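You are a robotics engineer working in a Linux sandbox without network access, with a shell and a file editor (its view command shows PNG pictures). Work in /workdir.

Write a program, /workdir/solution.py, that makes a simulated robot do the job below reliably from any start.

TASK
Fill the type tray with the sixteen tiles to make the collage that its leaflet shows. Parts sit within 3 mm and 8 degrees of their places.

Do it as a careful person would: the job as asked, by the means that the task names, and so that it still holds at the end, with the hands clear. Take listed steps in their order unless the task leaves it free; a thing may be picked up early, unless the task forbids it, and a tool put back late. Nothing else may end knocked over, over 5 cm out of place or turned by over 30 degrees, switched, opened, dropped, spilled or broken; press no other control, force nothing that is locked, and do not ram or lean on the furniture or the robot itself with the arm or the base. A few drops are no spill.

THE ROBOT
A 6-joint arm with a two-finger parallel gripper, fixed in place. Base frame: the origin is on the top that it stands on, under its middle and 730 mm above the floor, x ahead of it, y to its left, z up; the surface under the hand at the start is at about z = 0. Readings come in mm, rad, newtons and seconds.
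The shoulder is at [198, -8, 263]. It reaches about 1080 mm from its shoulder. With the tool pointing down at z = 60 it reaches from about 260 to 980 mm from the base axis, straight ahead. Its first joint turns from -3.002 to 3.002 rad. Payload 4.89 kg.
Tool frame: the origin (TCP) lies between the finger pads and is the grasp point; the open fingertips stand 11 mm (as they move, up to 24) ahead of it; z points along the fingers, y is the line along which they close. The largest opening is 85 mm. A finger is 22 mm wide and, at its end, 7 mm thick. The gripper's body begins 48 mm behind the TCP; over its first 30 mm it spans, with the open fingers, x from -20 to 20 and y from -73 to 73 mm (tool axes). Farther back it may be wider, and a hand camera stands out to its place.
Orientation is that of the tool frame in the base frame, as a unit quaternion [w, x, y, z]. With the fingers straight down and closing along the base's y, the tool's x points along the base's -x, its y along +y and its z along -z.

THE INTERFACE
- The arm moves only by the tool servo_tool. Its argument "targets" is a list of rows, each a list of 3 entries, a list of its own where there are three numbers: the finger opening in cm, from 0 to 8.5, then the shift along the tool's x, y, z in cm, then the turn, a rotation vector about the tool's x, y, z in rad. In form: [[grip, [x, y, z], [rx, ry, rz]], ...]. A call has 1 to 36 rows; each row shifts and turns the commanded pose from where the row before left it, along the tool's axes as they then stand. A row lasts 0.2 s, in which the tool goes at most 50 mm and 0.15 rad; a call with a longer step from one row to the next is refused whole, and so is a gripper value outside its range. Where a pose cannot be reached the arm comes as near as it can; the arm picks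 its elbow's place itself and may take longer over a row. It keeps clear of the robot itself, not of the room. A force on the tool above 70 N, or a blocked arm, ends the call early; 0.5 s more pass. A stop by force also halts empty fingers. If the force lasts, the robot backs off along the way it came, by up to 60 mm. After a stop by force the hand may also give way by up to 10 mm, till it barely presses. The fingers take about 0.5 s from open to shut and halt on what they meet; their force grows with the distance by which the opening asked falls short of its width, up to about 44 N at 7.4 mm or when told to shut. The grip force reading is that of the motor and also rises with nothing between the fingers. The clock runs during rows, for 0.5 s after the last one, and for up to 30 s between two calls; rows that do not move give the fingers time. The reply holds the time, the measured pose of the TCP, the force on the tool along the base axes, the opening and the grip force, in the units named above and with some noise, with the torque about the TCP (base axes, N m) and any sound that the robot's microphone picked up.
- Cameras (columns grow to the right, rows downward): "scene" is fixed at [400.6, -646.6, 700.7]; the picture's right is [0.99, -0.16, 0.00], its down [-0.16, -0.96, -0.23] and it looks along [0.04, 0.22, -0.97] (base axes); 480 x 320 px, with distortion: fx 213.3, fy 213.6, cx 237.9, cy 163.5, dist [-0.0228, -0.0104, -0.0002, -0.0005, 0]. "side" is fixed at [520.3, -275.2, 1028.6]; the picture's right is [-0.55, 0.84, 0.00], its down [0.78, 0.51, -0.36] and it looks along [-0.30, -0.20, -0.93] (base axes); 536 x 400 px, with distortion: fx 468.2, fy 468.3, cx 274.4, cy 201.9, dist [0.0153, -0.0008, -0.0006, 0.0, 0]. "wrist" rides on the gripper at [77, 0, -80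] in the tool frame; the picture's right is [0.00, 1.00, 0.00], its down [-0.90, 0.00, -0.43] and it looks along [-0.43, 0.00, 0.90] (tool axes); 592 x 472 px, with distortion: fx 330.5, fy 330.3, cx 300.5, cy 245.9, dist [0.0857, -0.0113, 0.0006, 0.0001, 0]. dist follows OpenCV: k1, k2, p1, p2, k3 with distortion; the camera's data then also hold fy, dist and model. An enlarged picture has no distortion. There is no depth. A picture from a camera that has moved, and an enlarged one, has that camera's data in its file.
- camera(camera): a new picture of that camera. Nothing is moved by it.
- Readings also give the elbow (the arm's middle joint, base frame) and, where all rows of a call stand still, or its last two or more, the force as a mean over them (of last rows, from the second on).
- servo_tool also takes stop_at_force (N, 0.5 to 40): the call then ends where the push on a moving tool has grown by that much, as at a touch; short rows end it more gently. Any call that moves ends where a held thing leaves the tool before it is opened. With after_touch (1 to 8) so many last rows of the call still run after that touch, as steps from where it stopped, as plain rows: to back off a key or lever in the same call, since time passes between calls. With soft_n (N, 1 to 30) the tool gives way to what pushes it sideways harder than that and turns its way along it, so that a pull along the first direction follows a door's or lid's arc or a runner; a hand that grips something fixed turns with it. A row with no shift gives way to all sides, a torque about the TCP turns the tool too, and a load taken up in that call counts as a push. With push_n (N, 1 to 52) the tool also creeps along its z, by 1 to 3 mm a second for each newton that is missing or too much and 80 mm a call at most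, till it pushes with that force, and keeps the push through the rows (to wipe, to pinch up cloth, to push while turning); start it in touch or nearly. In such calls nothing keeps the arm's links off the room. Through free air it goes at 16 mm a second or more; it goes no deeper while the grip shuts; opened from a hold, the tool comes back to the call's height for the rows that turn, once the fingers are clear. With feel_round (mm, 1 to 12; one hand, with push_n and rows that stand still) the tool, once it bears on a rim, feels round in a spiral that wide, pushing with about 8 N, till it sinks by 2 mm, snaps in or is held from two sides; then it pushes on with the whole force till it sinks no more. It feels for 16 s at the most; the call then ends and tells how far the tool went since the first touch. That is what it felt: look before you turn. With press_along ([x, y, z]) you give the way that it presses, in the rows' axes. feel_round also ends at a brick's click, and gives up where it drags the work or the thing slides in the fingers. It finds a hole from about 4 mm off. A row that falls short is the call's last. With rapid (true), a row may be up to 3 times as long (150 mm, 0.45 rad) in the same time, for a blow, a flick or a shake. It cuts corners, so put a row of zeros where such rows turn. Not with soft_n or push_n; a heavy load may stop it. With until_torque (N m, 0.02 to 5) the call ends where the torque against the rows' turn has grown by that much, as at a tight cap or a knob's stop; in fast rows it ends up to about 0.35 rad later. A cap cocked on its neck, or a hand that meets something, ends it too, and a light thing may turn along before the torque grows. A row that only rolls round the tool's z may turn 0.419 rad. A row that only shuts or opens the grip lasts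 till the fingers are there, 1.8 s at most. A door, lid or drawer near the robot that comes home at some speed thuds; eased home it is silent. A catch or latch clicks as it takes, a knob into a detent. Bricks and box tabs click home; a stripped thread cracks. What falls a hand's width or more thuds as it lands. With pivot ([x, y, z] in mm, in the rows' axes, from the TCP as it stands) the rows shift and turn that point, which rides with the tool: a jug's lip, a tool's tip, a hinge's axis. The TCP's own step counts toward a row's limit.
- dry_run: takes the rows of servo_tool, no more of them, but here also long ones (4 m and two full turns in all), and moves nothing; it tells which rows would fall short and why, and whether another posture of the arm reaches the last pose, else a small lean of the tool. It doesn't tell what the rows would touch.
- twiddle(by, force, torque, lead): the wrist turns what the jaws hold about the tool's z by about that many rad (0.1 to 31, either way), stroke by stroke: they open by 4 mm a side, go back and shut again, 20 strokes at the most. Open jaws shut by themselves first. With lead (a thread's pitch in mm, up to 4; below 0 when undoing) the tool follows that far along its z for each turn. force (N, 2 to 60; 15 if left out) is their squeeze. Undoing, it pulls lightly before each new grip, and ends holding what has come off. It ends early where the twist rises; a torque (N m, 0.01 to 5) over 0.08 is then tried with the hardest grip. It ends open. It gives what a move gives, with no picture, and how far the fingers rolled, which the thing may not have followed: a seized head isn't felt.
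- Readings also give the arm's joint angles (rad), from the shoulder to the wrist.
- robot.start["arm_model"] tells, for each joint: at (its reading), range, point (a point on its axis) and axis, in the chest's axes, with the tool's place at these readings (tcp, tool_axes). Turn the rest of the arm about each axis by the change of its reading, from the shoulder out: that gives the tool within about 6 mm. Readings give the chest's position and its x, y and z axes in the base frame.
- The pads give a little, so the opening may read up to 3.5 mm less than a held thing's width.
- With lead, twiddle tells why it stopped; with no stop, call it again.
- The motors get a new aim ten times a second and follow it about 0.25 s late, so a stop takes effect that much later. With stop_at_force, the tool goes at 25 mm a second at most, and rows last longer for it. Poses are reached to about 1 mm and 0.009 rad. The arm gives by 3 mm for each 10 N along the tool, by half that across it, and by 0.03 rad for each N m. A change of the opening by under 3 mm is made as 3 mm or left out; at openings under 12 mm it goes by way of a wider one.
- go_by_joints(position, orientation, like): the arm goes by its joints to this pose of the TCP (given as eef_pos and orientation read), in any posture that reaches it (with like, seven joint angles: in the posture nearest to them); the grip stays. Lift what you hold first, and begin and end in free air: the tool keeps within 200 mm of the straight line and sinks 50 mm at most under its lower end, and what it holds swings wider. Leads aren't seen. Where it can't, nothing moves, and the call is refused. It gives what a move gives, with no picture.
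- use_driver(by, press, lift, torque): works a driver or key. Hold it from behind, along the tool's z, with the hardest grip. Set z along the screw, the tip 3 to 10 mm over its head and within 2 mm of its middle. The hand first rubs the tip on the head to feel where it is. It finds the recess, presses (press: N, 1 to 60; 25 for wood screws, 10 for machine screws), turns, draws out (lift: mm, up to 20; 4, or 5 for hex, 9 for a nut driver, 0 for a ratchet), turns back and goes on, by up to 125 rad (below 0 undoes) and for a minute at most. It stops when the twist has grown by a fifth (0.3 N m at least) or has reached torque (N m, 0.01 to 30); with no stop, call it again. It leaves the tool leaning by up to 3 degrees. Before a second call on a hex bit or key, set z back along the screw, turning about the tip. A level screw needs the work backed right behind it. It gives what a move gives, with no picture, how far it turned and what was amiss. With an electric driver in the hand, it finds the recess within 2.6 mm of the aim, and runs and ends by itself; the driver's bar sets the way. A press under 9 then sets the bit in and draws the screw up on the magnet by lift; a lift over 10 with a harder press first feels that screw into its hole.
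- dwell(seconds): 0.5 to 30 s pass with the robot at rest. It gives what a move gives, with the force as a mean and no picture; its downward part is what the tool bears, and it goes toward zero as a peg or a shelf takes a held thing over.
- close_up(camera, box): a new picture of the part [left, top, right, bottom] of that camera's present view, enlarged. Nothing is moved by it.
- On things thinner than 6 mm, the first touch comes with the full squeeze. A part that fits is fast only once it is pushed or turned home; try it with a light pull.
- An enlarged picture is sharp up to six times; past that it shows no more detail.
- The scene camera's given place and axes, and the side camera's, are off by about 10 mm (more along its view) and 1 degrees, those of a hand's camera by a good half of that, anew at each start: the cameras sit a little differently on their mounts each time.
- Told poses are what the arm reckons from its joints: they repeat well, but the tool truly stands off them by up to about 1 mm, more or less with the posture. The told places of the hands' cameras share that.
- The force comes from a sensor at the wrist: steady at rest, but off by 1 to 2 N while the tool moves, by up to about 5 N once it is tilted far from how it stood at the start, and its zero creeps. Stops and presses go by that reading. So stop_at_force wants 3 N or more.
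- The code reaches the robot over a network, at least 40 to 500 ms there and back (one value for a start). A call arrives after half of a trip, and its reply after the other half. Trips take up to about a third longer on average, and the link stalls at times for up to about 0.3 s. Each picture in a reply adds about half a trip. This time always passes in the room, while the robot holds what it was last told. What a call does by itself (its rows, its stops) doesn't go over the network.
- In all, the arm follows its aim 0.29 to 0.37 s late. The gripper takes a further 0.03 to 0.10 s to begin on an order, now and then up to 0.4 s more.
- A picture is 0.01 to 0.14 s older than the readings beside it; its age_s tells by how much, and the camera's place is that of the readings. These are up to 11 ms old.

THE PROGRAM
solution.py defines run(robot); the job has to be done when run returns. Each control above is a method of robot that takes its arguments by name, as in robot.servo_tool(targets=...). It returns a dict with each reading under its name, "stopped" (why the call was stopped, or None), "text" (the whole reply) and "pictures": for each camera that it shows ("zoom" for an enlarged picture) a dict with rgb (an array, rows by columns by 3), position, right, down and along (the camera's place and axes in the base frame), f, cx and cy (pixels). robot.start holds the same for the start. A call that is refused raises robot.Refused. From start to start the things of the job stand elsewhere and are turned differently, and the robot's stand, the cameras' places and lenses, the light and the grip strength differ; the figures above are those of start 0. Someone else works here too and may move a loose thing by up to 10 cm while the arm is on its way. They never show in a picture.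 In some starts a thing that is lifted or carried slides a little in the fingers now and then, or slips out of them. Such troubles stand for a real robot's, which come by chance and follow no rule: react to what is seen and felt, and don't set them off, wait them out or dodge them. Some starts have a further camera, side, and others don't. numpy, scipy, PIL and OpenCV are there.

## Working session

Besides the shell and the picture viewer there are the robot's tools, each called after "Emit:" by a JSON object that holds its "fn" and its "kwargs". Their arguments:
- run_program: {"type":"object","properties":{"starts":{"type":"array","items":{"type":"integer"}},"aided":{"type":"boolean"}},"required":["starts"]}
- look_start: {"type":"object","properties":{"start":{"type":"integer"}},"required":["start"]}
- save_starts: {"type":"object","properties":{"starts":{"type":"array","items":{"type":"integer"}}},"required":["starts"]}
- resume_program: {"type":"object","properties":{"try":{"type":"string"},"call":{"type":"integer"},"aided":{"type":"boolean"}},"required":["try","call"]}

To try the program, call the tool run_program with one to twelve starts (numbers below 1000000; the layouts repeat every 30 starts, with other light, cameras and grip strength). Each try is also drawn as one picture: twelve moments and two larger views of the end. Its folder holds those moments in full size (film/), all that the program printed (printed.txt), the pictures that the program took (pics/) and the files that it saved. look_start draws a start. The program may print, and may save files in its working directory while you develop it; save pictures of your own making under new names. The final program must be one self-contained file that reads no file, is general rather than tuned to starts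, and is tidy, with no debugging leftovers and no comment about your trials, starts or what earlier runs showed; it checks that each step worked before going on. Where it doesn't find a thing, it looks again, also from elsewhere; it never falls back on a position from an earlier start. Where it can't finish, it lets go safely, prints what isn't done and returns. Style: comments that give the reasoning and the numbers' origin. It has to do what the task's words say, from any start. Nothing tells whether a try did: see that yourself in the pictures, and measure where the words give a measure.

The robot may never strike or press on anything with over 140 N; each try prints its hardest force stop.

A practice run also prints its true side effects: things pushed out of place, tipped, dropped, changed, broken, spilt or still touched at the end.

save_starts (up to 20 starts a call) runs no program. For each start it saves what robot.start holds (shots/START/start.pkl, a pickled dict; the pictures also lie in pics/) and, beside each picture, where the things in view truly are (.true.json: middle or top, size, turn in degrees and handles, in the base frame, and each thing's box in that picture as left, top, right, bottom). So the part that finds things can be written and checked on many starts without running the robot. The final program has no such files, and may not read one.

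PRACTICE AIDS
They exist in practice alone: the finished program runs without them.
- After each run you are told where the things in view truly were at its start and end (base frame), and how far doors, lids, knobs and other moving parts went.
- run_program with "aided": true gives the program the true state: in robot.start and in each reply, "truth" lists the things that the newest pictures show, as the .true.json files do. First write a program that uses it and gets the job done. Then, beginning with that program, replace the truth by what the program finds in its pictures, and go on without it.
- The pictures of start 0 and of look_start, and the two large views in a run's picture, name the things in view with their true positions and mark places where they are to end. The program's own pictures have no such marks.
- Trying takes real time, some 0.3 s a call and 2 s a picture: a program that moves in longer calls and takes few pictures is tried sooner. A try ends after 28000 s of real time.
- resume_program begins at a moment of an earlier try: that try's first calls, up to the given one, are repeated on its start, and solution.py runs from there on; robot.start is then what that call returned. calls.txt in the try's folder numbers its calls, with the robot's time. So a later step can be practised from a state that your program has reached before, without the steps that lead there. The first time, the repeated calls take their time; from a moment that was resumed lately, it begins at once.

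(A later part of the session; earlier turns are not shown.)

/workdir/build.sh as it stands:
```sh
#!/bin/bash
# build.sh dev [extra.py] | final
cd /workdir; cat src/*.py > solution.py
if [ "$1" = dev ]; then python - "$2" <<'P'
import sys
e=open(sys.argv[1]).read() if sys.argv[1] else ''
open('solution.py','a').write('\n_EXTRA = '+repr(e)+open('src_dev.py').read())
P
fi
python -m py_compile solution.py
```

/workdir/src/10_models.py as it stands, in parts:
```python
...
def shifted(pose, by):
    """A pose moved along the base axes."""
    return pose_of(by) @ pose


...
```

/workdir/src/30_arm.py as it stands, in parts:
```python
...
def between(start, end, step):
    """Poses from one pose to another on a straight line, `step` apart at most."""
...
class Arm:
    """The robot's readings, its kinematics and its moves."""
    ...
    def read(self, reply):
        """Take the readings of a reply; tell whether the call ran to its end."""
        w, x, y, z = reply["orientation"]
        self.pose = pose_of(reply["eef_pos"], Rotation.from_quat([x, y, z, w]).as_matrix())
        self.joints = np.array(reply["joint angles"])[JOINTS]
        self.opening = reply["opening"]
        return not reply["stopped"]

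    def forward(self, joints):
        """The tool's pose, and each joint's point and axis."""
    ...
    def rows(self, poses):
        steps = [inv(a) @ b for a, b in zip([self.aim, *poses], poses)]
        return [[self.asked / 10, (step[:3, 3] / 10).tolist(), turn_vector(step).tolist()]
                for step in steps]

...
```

```bash
cd /workdir; grep -v "reaches NO" runs/014_start15/log.txt | sed -n 1,200p | tail -40 | cut -c1-220; grep -m3 -n "reaches NO" runs/014_start15/log.txt | cut -c1-200
cat > x_dry2.py <<'E'
def run(robot):
    s = robot.start
    print({k: v for k, v in s.items() if k not in ('pictures','arm_model','text')})
    class A(Arm):
        def __init__(self, robot):
            self.robot = robot; self.asked = s['opening']; self.read(s); self.aim = self.pose
    arm = A(robot)
    for d in [(0,0,0),(0,0,5),(0,0,30),(0,0,100),(10,0,0),(0,-10,0),(-10,0,0),(0,10,0),(0,0,-10),(30,-30,30),(100,-100,0),(100,-100,100)]:
        r = robot.dry_run(targets=arm.rows(between(arm.aim, shifted(arm.aim, d), 10)))
        print(d, r['text'][:500])
E
./build.sh dev x_dry2.py
```

```text
255 approach None
255 look_from NO [ 448.98 -322.32   25.8 ]
255 look_from NO [ 448.98 -322.32   25.8 ]
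255 route NO [460.4 -223.6 121.1 y-58.9 t30.5]
255 route NO [451.6 -241.7 137.4 y-62.0 t19.3]
255 look_from NO [ 448.98 -322.32   25.8 ]
255 verify green reel False
255 route NO [433.4 -271.1 282.8 y-64.5 t13.7]
255 route NO [433.4 -271.1 282.8 y-64.5 t13.7]
255 look_from NO [ 448.98 -322.32   25.8 ]
255 route NO [390.6 -197.9 249.5 y-65.3 t33.6]
255 look_from NO [ 448.98 -322.32   25.8 ]
255 look_from NO [ 228.   -104.02   12.  ]
255 route NO [147.1 -330.0 272.0 y-95.8 t9.6]
255 look_from NO [ 183.15 -334.02   12.  ]
255 look_from NO [ 181.5  -564.01   12.  ]
255 look_from NO [ 179.86 -794.01   12.  ]
255 look_from NO [ 414.85 -795.69   12.  ]
255 look_from NO [ 416.5  -565.69   12.  ]
255 route NO [385.6 -362.9 271.1 y-95.2 t9.1]
255 look_from NO [ 418.14 -335.7    12.  ]
255 look_from NO [ 419.79 -105.7    12.  ]
255 look_from NO [ 266.49 -419.33   36.31]
255 look_from NO [ 266.49 -419.33   36.31]
255 look_from NO [ 266.49 -419.33   36.31]
255 look_from NO [ 266.49 -419.33   36.31]
!! find_tile: Stuck the tray is not to be found
== black finial [218.1 -112.9 12.0 y-3.6 t0.0]
255 approach None
255 approach None
255 look_from NO [ 218.13 -112.87   27.6 ]
255 look_from NO [ 218.13 -112.87   27.6 ]
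255 look_from NO [ 218.13 -112.87   27.6 ]
255 verify black finial False
255 look_from NO [ 218.13 -112.87   27.6 ]
255 route NO [187.0 13.1 255.8 y-99.4 t32.0]
255 route NO [164.0 16.9 249.3 y-132.9 t34.6]
255 look_from NO [ 218.13 -112.87   27.6 ]
255 look_from NO [ 228.   -104.02   12.  ]
255 route NO [147.1 -330.0 272.0 y-95.8 t9.6]
79:227 reaches NO [174.8 -373.1 71.4 y176.1 t20.0] [-1.85  0.26  2.53  2.7   1.23 -1.8 ]
89:255 reaches NO [405.8 -226.8 127.8 y59.8 t0.0] [-0.91  0.13  2.37  2.5   1.57  1.19]
90:255 reaches NO [405.8 -226.8 127.8 y59.8 t0.0] [-0.91  0.13  2.37  2.5   1.57  1.19]
```

Emit:
{"fn": "resume_program", "kwargs": {"try": "014_start15", "call": 136}}

```text
start 15: the program ran to its end; ended at 258 s after 12 calls; force stops 0; side effects: none; picture: runs/015_start15/film.png
truly, at the start (base frame, mm): type tray middle [266.0, -428.0, 25.0], turned -4.0 degrees; teal cog tile middle [166.0, -829.0, 23.0], turned 66.0 degrees; cream cork tile middle [180.0, -715.0, 29.0], turned -2.0 degrees; red domino tile middle [286.0, -760.0, 25.0], turned 80.0 degrees; blue thimble tile middle [116.0, -741.0, 17.0], turned -174.0 degrees; black star tile middle [287.0, -615.0, 26.0], turned -137.0 degrees; pink knob tile middle [489.0, -780.0, 21.0], turned -80.0 degrees; yellow bobbin tile middle [280.0, -144.0, 27.0], turned 143.0 degrees; black finial tile middle [218.0, -113.0, 32.0], turned -4.0 degrees; green reel tile middle [448.0, -323.0, 30.0], turned -18.0 degrees; cream die tile middle [293.0, -265.0, 27.0], turned -85.0 degrees; teal nut tile middle [405.0, -227.0, 26.0], turned 150.0 degrees; blue domino tile middle [116.0, -275.0, 19.0], turned 3.0 degrees; red thimble tile middle [400.0, -817.0, 29.0], turned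 108.0 degrees; cream cog tile middle [114.0, -633.0, 20.0], turned 51.0 degrees; yellow knob tile middle [462.0, -197.0, 28.0], turned -121.0 degrees
truly, at the end (base frame, mm): type tray middle [266.0, -428.0, 25.0], turned -4.0 degrees; teal cog tile middle [180.0, -373.0, 40.0], turned 176.0 degrees; cream cork tile middle [221.0, -376.0, 43.0], turned 176.0 degrees; red domino tile middle [269.0, -379.0, 39.0], turned -4.0 degrees; blue thimble tile middle [317.0, -383.0, 43.0], turned 176.0 degrees; black star tile middle [357.0, -385.0, 40.0], turned -4.0 degrees; pink knob tile middle [489.0, -780.0, 21.0], turned -81.0 degrees; yellow bobbin tile middle [280.0, -144.0, 27.0], turned 143.0 degrees; black finial tile middle [218.0, -113.0, 32.0], turned -4.0 degrees; green reel tile middle [448.0, -323.0, 30.0], turned -18.0 degrees; cream die tile middle [293.0, -265.0, 27.0], turned -85.0 degrees; teal nut tile middle [405.0, -227.0, 26.0], turned 150.0 degrees; blue domino tile middle [115.0, -275.0, 19.0], turned 3.0 degrees; red thimble tile middle [400.0, -817.0, 29.0], turned 108.0 degrees; cream cog tile middle [114.0, -633.0, 20.0], turned 51.0 degrees; yellow knob tile middle [462.0, -197.0, 28.0], turned -121.0 degrees
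{'stopped': None, 'time': 255.3, 'eef_pos': [171.4, -372.9, 81.3], 'orientation': [0.167, 0.036, 0.985, -0.003], 'wrist_force': [-0.9, 0.2, 0.1], 'ft_torque': [-0.01, -0.12, -0.01], 'opening': 18.8, 'gripper_force': 0.0, 'joint angles': [-1.855, 0.215, 0.0, 2.522, 2.66, 1.244, -1.796], 'elbow': [40.9, -89.0, 678.0], 'chest position': [-0.1, -0.0, 263.0], 'chest axes': [[1.0, 0.0, 0.0], [0.0, 1.0, 0.0], [0.0, 0.0, 1.0]], '2.21 times; it has an f, cx and cy of its own': ''}
(0, 0, 0) every row is in reach
(0, 0, 5) would fall short: row 1 (row 1: the arm would meet the robot's body; short by 5.0 mm and 0.0 rad; no clear posture reaches the last pose from here; it does with the tool turned by [-0.157, 0.192, -0.052] rad about the base axes)
(0, 0, 30) would fall short: row 1, 2, 3, 4 (row 1: the arm would meet the robot's body; short by 8.0 mm and 0.0 rad; no clear posture reaches the last pose from here; it does with the tool turned by [-0.244, 0.017, -0.087] rad about the base axes)
(0, 0, 100) would fall short: row 1, 2, 3, 4, 5, 6, 7, 8, 9, 10, 11 (row 1: the arm would meet the robot's body; short by 9.0 mm and 0.0 rad; no clear posture reaches the last pose from here; it does with the tool turned by [-0.244, 0.017, -0.087] rad about the base axes)
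(10, 0, 0) every row is in reach
(0, -10, 0) every row is in reach
(-10, 0, 0) would fall short: row 1, 2 (row 1: the arm would meet the robot's body; short by 5.0 mm and 0.0 rad; no clear posture reaches the last pose from here; it does with the tool turned by [-0.157, 0.192, -0.052] rad about the base axes)
(0, 10, 0) would fall short: row 1, 2 (row 1: the arm would meet the robot's body; short by 5.0 mm and 0.0 rad; no clear posture reaches the last pose from here; it does with the tool turned by [-0.244, 0.017, -0.087] rad about the base axes)
(0, 0, -10) every row is in reach
(30, -30, 30) every row is in reach
(100, -100, 0) every row is in reach
(100, -100, 100) every row is in reach
real 3s cpu 1s robot 255s pics None
```

```bash
cd /workdir; cat > x_dry3.py <<'E'
import re
def run(robot):
    arm = Arm(robot); print(arm.joints, arm.points.round(0), arm.limits)
    for q3 in (1.2, 1.9, 2.3, 2.52):
      for q5, dq4 in ((1.57, 0), (1.24, 0.3), (1.9, -0.3)):
        out = []
        for q2 in (-0.4, -0.2, 0, 0.1, 0.2, 0.3, 0.45, 0.6, 0.8):
            q4 = q2 + q3 + dq4
            first = np.array([-1.3, q2, q3, q4, q5, -1.6])
            js = [arm.joints + (first - arm.joints) * k / 4 for k in range(1, 5)]
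            q1s = np.linspace(-1.3, -2.4, 32)
            js += [np.array([q, *first[1:]]) for q in q1s]
            poses = [arm.forward(j)[0] for j in js]
            try:
                t = robot.dry_run(targets=arm.rows(poses))['text']
            except robot.Refused as e:
                out.append('ref'); continue
            m = re.search(r'\(row (\d+): ([^;]*)', t)
            out.append(f"{q2}:{js[int(m.group(1))-1][0]:.2f}{'' if 'body' in m.group(2) else '?'}(z{poses[-1][2,3]:.0f})" if m else f'{q2}:ok')
        print(q3, q5, *out)
E
./build.sh dev x_dry3.py
```

```text
(no output)
```

Emit:
{"fn": "run_program", "kwargs": {"starts": [15]}}

```text
start 15: the program ran to its end; ended at 22 s after 108 calls; force stops 0; side effects: none; picture: runs/016_start15/film.png
truly, at the start (base frame, mm): type tray middle [266.0, -428.0, 25.0], turned -4.0 degrees; teal cog tile middle [166.0, -829.0, 23.0], turned 66.0 degrees; cream cork tile middle [180.0, -715.0, 29.0], turned -2.0 degrees; red domino tile middle [286.0, -760.0, 25.0], turned 80.0 degrees; blue thimble tile middle [116.0, -741.0, 17.0], turned -174.0 degrees; black star tile middle [287.0, -615.0, 26.0], turned -137.0 degrees; pink knob tile middle [489.0, -780.0, 21.0], turned -80.0 degrees; yellow bobbin tile middle [280.0, -144.0, 27.0], turned 143.0 degrees; black finial tile middle [218.0, -113.0, 32.0], turned -4.0 degrees; green reel tile middle [448.0, -323.0, 30.0], turned -18.0 degrees; cream die tile middle [293.0, -265.0, 27.0], turned -85.0 degrees; teal nut tile middle [405.0, -227.0, 26.0], turned 150.0 degrees; blue domino tile middle [116.0, -275.0, 19.0], turned 3.0 degrees; red thimble tile middle [400.0, -817.0, 29.0], turned 108.0 degrees; cream cog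 tile middle [114.0, -633.0, 20.0], turned 51.0 degrees; yellow knob tile middle [462.0, -197.0, 28.0], turned -121.0 degrees
truly, at the end (base frame, mm): type tray middle [266.0, -428.0, 25.0], turned -4.0 degrees; teal cog tile middle [166.0, -829.0, 23.0], turned 66.0 degrees; cream cork tile middle [180.0, -715.0, 29.0], turned -2.0 degrees; red domino tile middle [286.0, -760.0, 25.0], turned 80.0 degrees; blue thimble tile middle [116.0, -741.0, 17.0], turned -174.0 degrees; black star tile middle [287.0, -615.0, 26.0], turned -137.0 degrees; pink knob tile middle [489.0, -780.0, 21.0], turned -80.0 degrees; yellow bobbin tile middle [280.0, -144.0, 27.0], turned 143.0 degrees; black finial tile middle [218.0, -113.0, 32.0], turned -4.0 degrees; green reel tile middle [448.0, -323.0, 30.0], turned -18.0 degrees; cream die tile middle [293.0, -265.0, 27.0], turned -85.0 degrees; teal nut tile middle [405.0, -227.0, 26.0], turned 150.0 degrees; blue domino tile middle [116.0, -275.0, 19.0], turned 3.0 degrees; red thimble tile middle [400.0, -817.0, 29.0], turned 108.0 degrees; cream cog tile middle [114.0, -633.0, 20.0], turned 51.0 degrees; yellow knob tile middle [462.0, -197.0, 28.0], turned -121.0 degrees
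[-1.19  0.    2.04  2.04  1.57 -1.19] [[  60.    0.  263.]
 [ 188.   51.  263.]
 [  66.    3.  688.]
 [ 196. -322.  511.]
 [ 314. -275.  511.]
 [ 351. -368.  411.]] [[-2.    2.97]
 [-1.66  1.95]
 [ 0.03  2.86]
 [-1.15  4.76]
 [-2.97  2.97]
 [-3.05  3.05]]
1.2 1.57 -0.4:-2.05(z686) -0.2:-1.51(z649) 0:-1.90(z588) 0.1:-2.01(z549) 0.2:-2.01(z504) 0.3:-1.94(z455) 0.45:-1.94(z373) 0.6:-2.01(z283) 0.8:-2.15(z154)
1.2 1.24 -0.4:-2.08(z738) -0.2:-1.51(z702) 0:-1.90(z641) 0.1:-2.01(z602) 0.2:-2.01(z557) 0.3:-1.94(z508) 0.45:-1.94(z426) 0.6:-2.01(z336) 0.8:-2.15(z207)
1.2 1.9 -0.4:-2.01(z679) -0.2:-1.55(z643) 0:-1.90(z582) 0.1:-2.01(z542) 0.2:-2.01(z498) 0.3:-1.94(z448) 0.45:-1.94(z366) 0.6:-2.01(z276) 0.8:-2.15(z148)
1.9 1.57 -0.4:-1.90(z440) -0.2:-1.90(z387) 0:-2.01(z319) 0.1:-2.01(z281) 0.2:-2.01(z240) 0.3:-1.94(z196) 0.45:-1.94(z128) 0.6:-2.01(z58) 0.8:-2.19(z-37)
1.9 1.24 -0.4:-1.90(z493) -0.2:-1.90(z440) 0:-2.01(z372) 0.1:-2.01(z334) 0.2:-2.01(z293) 0.3:-1.94(z249) 0.45:-1.94(z181) 0.6:-2.01(z111) 0.8:-2.19(z16)
1.9 1.9 -0.4:-1.90(z434) -0.2:-1.90(z381) 0:-2.05(z313) 0.1:-2.01(z274) 0.2:-2.01(z233) 0.3:-1.94(z190) 0.45:-1.94(z122) 0.6:-2.01(z51) 0.8:-2.19(z-44)
2.3 1.57 -0.4:-1.94(z286) -0.2:-1.87(z240) 0:-1.90(z185) 0.1:-1.97(z155) 0.2:-2.01(z123) 0.3:-2.01(z91) 0.45:-1.90(z41) 0.6:-1.97(z-9) 0.8:-2.22(z-75)
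2.3 1.24 -0.4:-1.94(z339) -0.2:-1.87(z293) 0:-1.90(z238) 0.1:-1.94(z208) 0.2:-2.01(z176) 0.3:-1.97(z144) 0.45:-1.90(z94) 0.6:-1.97(z44) 0.8:-2.22(z-22)
2.3 1.9 -0.4:-1.94(z279) -0.2:-1.87(z233) 0:-1.90(z178) 0.1:-1.97(z148) 0.2:-2.01(z117) 0.3:-2.01(z85) 0.45:-1.90(z35) 0.6:-1.97(z-15) 0.8:-2.22(z-81)
2.52 1.57 -0.4:-1.97(z208) -0.2:-1.90(z171) 0:-1.87(z127) 0.1:-1.87(z104) 0.2:-1.87(z80) 0.3:-1.90(z55) 0.45:-1.90(z17) 0.6:-1.90(z-20) 0.8:-1.90(z-69)
2.52 1.24 -0.4:-1.97(z261) -0.2:-1.94(z223) 0:-1.87(z180) 0.1:-1.87(z157) 0.2:-1.87(z133) 0.3:-1.87(z108) 0.45:-1.90(z70) 0.6:-1.90(z33) 0.8:-1.90(z-16)
2.52 1.9 -0.4:-1.97(z201) -0.2:-1.94(z164) 0:-1.87(z121) 0.1:-1.37(z98) 0.2:-1.37(z73) 0.3:-1.41(z49) 0.45:-1.41(z11) 0.6:-1.90(z-27) 0.8:-1.90(z-75)
real 33s cpu 2s robot 0s pics None
```

```bash
cd /workdir; cat t_pick.py; cat devlib.py; cat summ.py; cat src/25_room.py
```

```text
# t_pick.py RUN n 'tile': list picks in the state recorded at view n
from rv import *
r,n,name=sys.argv[1:4]; d,v=rec(r,n); t=d['T'][name]
st=pickle.load(open(f'shots/{int(r.split("_")[1])%30}/start.pkl','rb')) if os.path.exists(f'shots/{int(r.split("_")[1])%30}/start.pkl') else None
class R: start=st
J=Job(R); J.room=d['room']; J.mount=d['mount']
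for f in (J.direct_picks,J.relay_picks):
    t0=time.time(); L=list(itertools.islice(f(t),6)); print(f.__name__,round(time.time()-t0,1),'s')
    for g,s in L: print('  cost',round(g.cost,1),'w',round(g.width),'lean',round(lean(t.pose@s@g.pose)/DEG),J.pick_cost(t.pose@s@g.pose,g,J.room.solids(t)))
import numpy as np, cv2, os, sys, pickle, json
from scipy.spatial.transform import Rotation as Rot
rad=np.radians
def R_of(q): return Rot.from_quat([q[1],q[2],q[3],q[0]]).as_matrix()
def rot(v): return cv2.Rodrigues(np.asarray(v,float))[0]
def rvec(R): return Rot.from_matrix(R).as_rotvec()
def down(yaw, lean=0.):
    R0=np.array([[-1,0,0],[0,1,0],[0,0,-1.]])
    return rot([0,0,yaw])@rot([0,-lean,0])@R0
class Kin:
    def __init__(s,start):
        m=start['arm_model']; k=[0,1,3,4,5,6]; s.k=k
        c=np.array(start['chest position']); s.q0=np.array(m['at'])[k]; s.lim=np.array(m['range'])[k]
        s.pt=np.array(m['point'])[k]+c; s.ax=np.array(m['axis'])[k]; s.ax/=np.linalg.norm(s.ax,axis=1)[:,None]
        s.tcp=np.array(m['tcp'])+c; s.R=Rot.from_matrix(np.array(m['tool_axes']).T).as_matrix()
    def fk(s,q):
        R=np.eye(3); t=np.zeros(3); P=[];A=[]
        for a,p,d in zip(s.ax,s.pt,q-s.q0):
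            P.append(R@p+t);A.append(R@a); r=rot(a*d); t=t+R@(p-r@p); R=R@r
        return R@s.tcp+t,R@s.R,np.array(P),np.array(A)
    def ik(s,p,R):
        q=np.array([np.arctan2(p[1],p[0]-60)-.3,.5,1.7,2.2,1.57,0]); 
        q[5]=rvec(s.fk(q)[1].T@R)[2]*np.sign(s.fk(q)[3][5]@s.fk(q)[1][:,2])
        for i in range(60):
            p1,R1,P,A=s.fk(q); e=np.r_[(p-p1)/300,rvec(R@R1.T)]
            if np.abs(e).max()<1e-4:
                q[5]=(q[5]+np.pi)%(2*np.pi)-np.pi
                return q if np.all(q>s.lim[:,0]+.03) and np.all(q<s.lim[:,1]-.03) and q[2]>.15 else None
            J=np.vstack([np.cross(A,p1-P).T/300,A.T]); d=np.linalg.solve(J.T@J+1e-4*np.eye(6),J.T@e); q=q+d/max(1,np.abs(d).max()/.4)
        return None
class A:
    def __init__(s,robot):
        s.r=robot; s.k=Kin(robot.start); s.g=8.5; s.v=False; s.log=[]; s.take(robot.start)
    def take(s,r):
        s.last=r; s.p=np.array(r['eef_pos']); s.R=R_of(r['orientation']); s.q=np.array(r['joint angles'])[s.k.k]
    def rows(s,poses):
        rows=[];p,R=s.p,s.R
        for p1,R1 in poses:
            rows.append([s.g,(R.T@(p1-p)/10).tolist(),rvec(R.T@R1).tolist()]); p,R=p1,R1
        return rows
    def move(s,p,R,step=42,check=True,**kw):
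        p=np.array(p,float); q=s.k.ik(p,R)
        if q is None: print('no ik',np.round(p)); return False
        n=int(max(1,np.ceil(np.linalg.norm(p-s.p)/step),np.ceil(np.linalg.norm(rvec(s.R.T@R))/0.13),np.ceil(abs(q[5]-s.q[5]-q[0]+s.q[0])/.12)))
        poses=[]; e0=rvec(s.R@s.k.fk(s.q)[1].T)
        for t in np.arange(1,n+1)/n:
            poses.append((s.p+t*(p-s.p),rot(e0*(1-t))@s.k.fk(s.q+t*(q-s.q))[1]))
        rows=s.rows(poses)
        if check and n<=36:
            d=s.r.dry_run(targets=rows)
            if 'short' in d['text'].lower() and 'no row' not in d['text'].lower(): print('dry',np.round(p),d['text']); return False
        for i in range(0,n,36): s.take(s.r.servo_tool(targets=rows[i:i+36],**kw))
        s.goal=p,R
        if s.v or s.last['stopped']: s.show()
        return True
    def rest(s,t=.5): s.take(s.r.dwell(seconds=t))
    def show(s,tag=''):
        p,R=s.goal
        print(tag,'cmd',np.round(p,2),'err',np.round(s.p-p,2),np.round(rvec(s.R@R.T),4),s.last['stopped'],s.last['time'],s.last['wrist_force'],s.last['opening'],s.last['gripper_force'])
    def snap(s,tag,P=None,r=45):
        if P is None: pic=s.r.camera(camera='wrist')['pictures']['wrist']
        else:
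            M=np.array([[0,1,0],[-.9028,0,-.4301],[-.4301,0,.9028]])
            c=M@(s.R.T@(np.array(P)-s.p)-[77,0,-80]); u=300.5+330.5*c[0]/c[2]; v=245.9+330.5*c[1]/c[2]; h=330.5*r/c[2]
            pic=s.r.close_up(camera='wrist',box=[int(max(0,u-h*1.25)),int(max(0,v-h)),int(min(592,u+h*1.25)),int(min(472,v+h))])['pictures']['zoom']
        s.log.append(dict(tag=tag,pic=pic,read={k:v for k,v in s.last.items() if k not in('pictures','text')}))
    def view(s,tag,P,yaw,lean,dist,r=None,d=(-.43,0,.9)):
        R=down(rad(yaw),rad(lean)); cam=np.array(P)-R@np.array(d)*dist
        if s.move(cam-R@[77,0,-80],R): s.rest(); s.snap(tag,None if r is None else P,r); return True
    def save(s): pickle.dump(s.log,open('log.pkl','wb'))
import sys,glob,re,numpy as np
for d in sorted(sum((glob.glob(f'/workdir/runs/{int(a.split("_")[0]):03d}_start'+(a.split('_')[1] if '_' in a else '*')) for a in sys.argv[1:]),[])):
    L=open(d+'/log.txt').read().split('\n'); out=[]; cur=''; Q={'first':{},'sight':[],'load':[],'sits':[],'tray':[]}; no=0; firm=0; star=[]
    for l in L:
        w=l.split()
        if len(w)<2: continue
        if w[0]=='==': cur=w[1]+' '+w[2]; continue
        if 'NO' in w:
            no+=1
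            if w[1]=='look_from': out.append('look NO '+''.join(w[3:]))
            continue
        if w[1]=='sight':
            q=float(w[6]); n=w[3]+' '+w[4]
            if '(first)' in l: Q['first'][n]=max(q,Q['first'].get(n,0))
            else:
                Q['sight'].append((q,n,w[2]))
        elif w[1]=='measure_load':
            Q['load'].append((float(re.search(r'q([\d.]+)',l)[1]),cur,w[2]))
            v=np.array(re.findall(r'-?\d+\.\d*',l.split(' d ')[1]),float)
            if abs(v[:3]).max()>3 or abs(v[3:6]).max()>5 or 'False' in l: out.append(f'{w[0]} {cur} slid {w[2]} {w[3]} {v.round(0)}')
        elif w[1]=='seating':
            Q['sits'].append((float(re.search(r' q([\d.]+)',l)[1]),w[3]+' '+w[4],w[2])); star.append(float(w[7]))
            if float(w[7])<0.03: out.append(' '.join(w[2:5]+w[6:9]))
        elif w[1]=='track_tray':
            Q['tray'].append((float(w[-1]),'',w[2]))
            if 'False' in l: out.append(l[:90])
        elif w[1]=='lower_in':
            firm+=float(w[4])<7
            if 'False' in l: out.append(cur+' '+l[:90])
        elif w[1]=='approach':
            if 'None' in l: out.append(f'{w[0]} {cur} None')
            elif 'cost' in l and (int(w[9])>30 or float(w[5])>6): out.append(' '.join(w[:1]+w[2:]))
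        elif w[0]=='!!' or w[0]=='stopped:' or w[1] in('set_down','find_tile') or 'False' in l or 'Error' in l or (w[1]=='survey' and '[]' not in l): out.append(l[:100].strip())
    f=lambda a:' '.join(f'{q:.2f}{n and "("+n+")"}{k}' for q,n,k in sorted(a)[:1])
    print('##',d.split('/')[-1],'no',no,'firm',firm,'| first',f([(q,n,'') for n,q in Q['first'].items()]),'| sight',f([s for s in Q['sight'] if s[0]>.3]),'| load',f(Q['load']),'| sits',f(Q['sits']),'| tray',f(Q['tray']),'| doubts',sum(x<.07 for x in star))
    if out: print('    '+' ; '.join(out[:40]))
# -------------------------------------------------- seeing the board, leaflet and tray


def inside(x, y, width, depth):
    """How far points lie inside a centred rectangle; below 0 outside it."""
    return np.minimum(width / 2 - np.abs(x), depth / 2 - np.abs(y))


def locate(evidence, shape, radius, around, reach, cell, angles):
    """Slide and turn a flat shape over the plane of the pose `around`.

    evidence(points) and shape(x, y) are positive on the thing and negative beside it.
    Returns the pose where they agree best, and their agreement, which is 1 at most.
    """
    def plane(half):
        ticks = np.arange(-half, half + 1.0) * cell
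        return np.meshgrid(ticks, ticks)

    half, slack = int(radius / cell), int(reach / cell)
    x, y = plane(half + slack)
    image = evidence(apply(around, np.dstack([x, y, 0 * x]))).astype(np.float32)
    x, y = plane(half)
    found = []
    for angle in np.asarray(angles) * DEG:
        cos, sin = polar(1, angle)
        weights = shape(cos * x + sin * y, cos * y - sin * x).astype(np.float32)
        _, score, _, spot = cv2.minMaxLoc(cv2.matchTemplate(image, weights, cv2.TM_CCORR))
        found.append((score / np.abs(weights).sum(), angle, spot))
    score, angle, spot = max(found)
    return around @ pose_of(np.append((np.array(spot) - slack) * cell, 0), turn(Z * angle)), score


def find_board(views, around=None):
    """The board is the large rectangle with green all round it. Its frame has x along
    it and y away from the robot. Without `around` it is sought all round the robot."""
    band = 50 if around is None else 20

    def shape(x, y):
        depth = inside(x, y, *BOARD_SIZE)
        return np.clip(depth / 4, -1, 1) * (np.abs(depth) < band)

    def evidence(points):
        return np.clip(sum(view.not_green(points) for view in views), -1, 1)

    search = ((pose_of(Z * BOARD_TOP), 900, 10, np.arange(0, 180, 2)) if around is None else
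              (around, 60, 2.5, np.arange(-4, 4.1, 0.33)))
    board, score = locate(evidence, shape, norm(BOARD_SIZE) / 2 + band, *search)
    return (board if board[:3, 1] @ board[:3, 3] > 0 else board @ spun(Z * np.pi)), score


def find_leaflet(view, board):
    """The leaflet's foot is a white strip on the green behind the board. Its frame lies
    in the middle of that foot, with y away from the board. Its sides are then found in
    the plane of the sheet, which leans back."""
    def shape(length):
        def weights(x, y):
            depth = np.minimum(LEAFLET_SIZE[0] / 2 - np.abs(x), y)
            return np.clip(depth / 3, -1, 1) * (np.abs(depth) < 15) * (y < length)
        return weights

    def evidence(points):
        return view.not_green(points) * (apply(inv(board), points)[..., 1] > BOARD_SIZE[1] / 2 + 4)

    behind = board @ pose_of((0, BOARD_SIZE[1] / 2, -BOARD_TOP))
    foot, score = locate(evidence, shape(35), 235, behind, 150, 2.5, np.arange(-15, 15.1, 0.5))
    sheet = foot @ spun(X * (np.pi / 2 - LEAFLET_LEAN))
    found, _ = locate(evidence, shape(100), 235, sheet, 30, 1.25, [0])
    return foot @ pose_of(X * (inv(sheet) @ found)[0, 3]), score


def white_of(view, board):
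    """The colour of the board, which covers more of its outline than all that is on it."""
    spots = apply(board, grid(range(-340, 341, 10), range(-140, 141, 10), (0,)))
    colours = sample(view.colours, (view.project(spots[view.sees(spots)])[None] - 0.5) / 2)[0]
    return np.median(colours[colours[:, 2] > np.percentile(colours[:, 2], 35)], axis=0)


def tray_edges(tiles, view, pose):
    """The tray's outline against the board, and the rims of its empty pockets."""
    eye = apply(inv(pose), view.eye)
    top, foot, rims = Edges(), Edges(), Edges()
    top.add_rectangle((0, 0, 0), *TRAY_SIZE, "tray")
    top.keep(lambda points, outward: ((points - eye) * outward).sum(axis=1) > 0)
    foot.add_rectangle(-Z * TRAY_HEIGHT, *TRAY_SIZE, "tray", weight=0.1)  # blurred by its shadow
    foot.keep(lambda points, outward: ((points - eye) * outward).sum(axis=1) < 0)
    for tile in tiles:
        if not tile.seated:
            rims.add_rectangle((*tile.pocket[:2], 0), *tile.pocket[2:], None, outward=-1)
    top.rows += foot.rows + rims.rows
    return top


def fit_tray(view, tiles, pose, stages, stiffness):
    """Fit the tray near a pose, leaving out what the tiles in it hide there."""
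    clear = view.open.copy()
    for tile in tiles:
        if tile.seated:
            for points, _ in tile.parts:
                view.cover(apply(pose @ tile.seat, points), 1.0)
    fitted = align(view, pose, lambda *at: tray_edges(tiles, *at), stages, stiffness)
    view.open = clear
    return fitted


# Stiffnesses for align: a thing that may be anywhere, and one that lies level.
FREE = (0.01, 0.01, 0.01, 3, 3, 3)
LEVEL = (0.01, 0.01, 0.3, 3e4, 3e4, 3)
TRAY_ROUGH = ((9, True), (5, True), (3, True), (2, False), (1.5, False), (1, False))
TRAY_FINE = ((1.8, False), (1.2, False), (0.8, False))


def find_tray(view, tiles, around, reach, angles):
    """Seek the tray by its brown within `reach` of a pose, at these angles to it. Only
    the pockets tell its two ways round apart, so both are fitted if both are asked for."""
    def shape(x, y):
        depth = inside(x, y, *TRAY_SIZE)
        weights = np.clip(depth / 3, -1, 1) * (np.abs(depth) < 20)
        for tile in tiles:
            px, py, width, length = tile.pocket
            weights *= ~(tile.seated & (inside(x - px, y - py, width, length) > 0))
        return weights

    rough, _ = locate(lambda points: view.votes("tray", view.project(points)), shape,
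                      norm(TRAY_SIZE) / 2 + 20, around, reach, 3, angles)
    ways = [rough, rough @ spun(Z * np.pi)] if np.ptp(angles) > 170 else [rough]
    return max((fit_tray(view, tiles, way, TRAY_ROUGH, LEVEL) for way in ways), key=lambda f: f[1])


def calibrate(sights, tray):
    """The hand camera's mount and the tray's pose that agree best with pairs of a
    tool pose and the tray's pose as the camera saw it from there."""
    corners = box(*TRAY_SIZE, 0, 0)[::2] * 0.6

    def misses(x):
        mount, pose = TOLD_MOUNT @ nudge(x[:6]), tray @ nudge(x[6:])
        # A fit is good to 0.3 mm across the line of sight and to 0.6 mm along it.
        seen = [(apply(inv(tool @ mount) @ pose, corners) - apply(sight, corners)) / (0.3, 0.3, 0.6)
                for tool, sight in sights]
        return np.concatenate([np.ravel(seen), x[:6] / (8, 8, 8, 0.01, 0.01, 0.01),
                               [(pose[2, 3] - RIM) / 0.4], pose[2, :2] / 0.002])

    fit = least_squares(misses, np.zeros(12), loss="soft_l1", x_scale=[1, 1, 1, .01, .01, .01] * 2)
    return TOLD_MOUNT @ nudge(fit.x[:6]), tray @ nudge(fit.x[6:])


# ------------------------------------------------------------- what is in the way


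class Solid:
    """A convex thing in the base frame."""

    def __init__(self, points):
        self.points = points
        self.low, self.high = points.min(axis=0), points.max(axis=0)
        self.planes = np.unique(ConvexHull(points).equations.round(3), axis=0)

    def distance(self, points):
        """The distance of points from the farthest face; below 0 inside."""
        return (points @ self.planes[:, :3].T + self.planes[:, 3]).max(axis=1)


def clearance(balls, solids, enough=20.0):
    """The least room, up to `enough`, between balls (x, y, z, radius) and solids."""
    centres, reach = balls[:, :3], balls[:, 3:] + enough
    low, high = centres - reach, centres + reach
    lowest, highest = low.min(axis=0), high.max(axis=0)
    for solid in solids:
        if (lowest < solid.high).all() and (highest > solid.low).all():
            close = ((low < solid.high) & (high > solid.low)).all(axis=1)
            if close.any():
                enough = min(enough, (solid.distance(centres[close]) - balls[close, 3]).min())
    return enough


def slab(height):
    """All that lies below a height."""
    return Solid(box(4000, 4000, -500, height))


class Room:
    """Where the board, the leaflet, the tray and the tiles are thought to be."""

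    def __init__(self):
        self.board = self.leaflet = self.tray = None
        self.tiles = make_tiles()

    def move_tray(self, pose):
        self.tray = pose
        for tile in self.tiles:
            if tile.seated:
                tile.pose = pose @ tile.seat

    def others(self, tile):
        """The tiles, but for one, whose places are known."""
        return [other for other in self.tiles if other is not tile and other.pose is not None]

    def tall_things(self):
        """The robot's foot plate and the leaflet on its stand: they also hide things."""
        things = [skin(*FOOT_PLATE, 60)]
        if self.leaflet is not None:
            width, length = LEAFLET_SIZE
            top = polar(length, np.pi / 2 - LEAFLET_LEAN)
            side = [share * np.array(top) for share in np.linspace(0, 1, 6)] + [(LEAFLET_STAND, 0)]
            things.append(apply(self.leaflet, np.array(
                [(x, y, z) for x in np.linspace(-width / 2, width / 2, 8) for y, z in side])))
        return things

    def solids(self, without=None):
        """Everything that the hand must keep off, but for one tile."""
        shapes = self.tall_things() + [apply(self.board, box(*BOARD_SIZE, -BOARD_TOP, 0))]
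        # The table ends at walls, behind the board and past its far end.
        length, depth = np.array(BOARD_SIZE) / 2 + WALL_GAP
        far = np.sign(self.board[:3, 0] @ self.board[:3, 3])
        for offset in (Y * (depth + 1000), X * far * (length + 1000)):
            shapes.append(apply(self.board, box(2000, 2000, 0, 2000) + offset))
        if self.tray is not None:
            shapes.append(apply(self.tray, box(*TRAY_SIZE, -TRAY_HEIGHT, 0)))
            handle = box(*HANDLE_SIZE, -TRAY_HEIGHT, -6) - Y * (TRAY_SIZE[1] + HANDLE_SIZE[1]) / 2
            shapes.append(apply(self.tray, handle))
        for tile in self.others(without):
            shapes += [apply(tile.pose, points) for points, _ in tile.parts]
        return [slab(0)] + [Solid(points) for points in shapes]

    def levels(self, point):
        """The heights at which a tile can rest there; near the board's edge, both."""
        if inside(*apply(inv(self.tray), point)[:2], *TRAY_SIZE) > 0:
            return BOARD_TOP, RIM - POCKET_DEPTH, RIM
        depth = inside(*apply(inv(self.board), point)[:2], *BOARD_SIZE)
        return (BOARD_TOP,) if depth > 4 else (0,) if depth < -4 else (0, BOARD_TOP)

    def settle(self, tile, pose, eye):
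        """A seen pose, set on what it rests on, and the odds that a tile lies like that.

        One picture tells a tile's distance only to 4 per cent, so it may slide that far along
        the line of sight. Lying on an edge tilts a tile by 11 degrees or more.
        """
        centre, odds = tile.centre(pose), 1.0 if tilt(pose) < 40 * DEG else 0.85
        if tilt(pose) < 7 * DEG:
            axes = turn(np.cross(pose[:3, 2], Z)) @ pose[:3, :3]
            pose = pose_of(centre - axes @ tile.middle, axes)
            foot = pose[:3, 3]
        else:
            foot = min(apply(pose, tile.points), key=lambda point: point[2])
        sight = centre - eye
        share = min(((level - foot[2]) / sight[2] for level in self.levels(foot)), key=abs)
        if abs(share) < 0.045:
            return shifted(pose, sight * share), odds
        # Only another tile can hold it up there, and nothing lets it sink any lower.
        perched = share > 0 and any(norm(other.centre() - centre) < other.radius + tile.radius
                                    for other in self.others(tile))
        return pose, 0.75 if perched else 0.4

    def free_spots(self, tile):
        """A few places on the board where a tile would have the most room, in easy reach."""
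        others = [Solid(apply(other.pose, other.points)) for other in self.others(tile)]
        others.append(Solid(apply(self.tray, box(*TRAY_SIZE, -TRAY_HEIGHT, 0))))
        spots = apply(self.board, grid(range(-320, 321, 16), range(-116, 101, 12), (0,)))
        room = np.min([solid.distance(spots + Z * 6) for solid in others], axis=0)
        score = np.minimum(room, 100) - 0.2 * np.maximum(np.abs(norm(spots, axis=1) - 580) - 130, 0)
        chosen = []
        for k in np.argsort(-score):
            if room[k] > tile.radius + 8 and all(norm(spots[k] - spot) > 90 for spot in chosen):
                chosen.append(spots[k])
        return chosen[:4]
```

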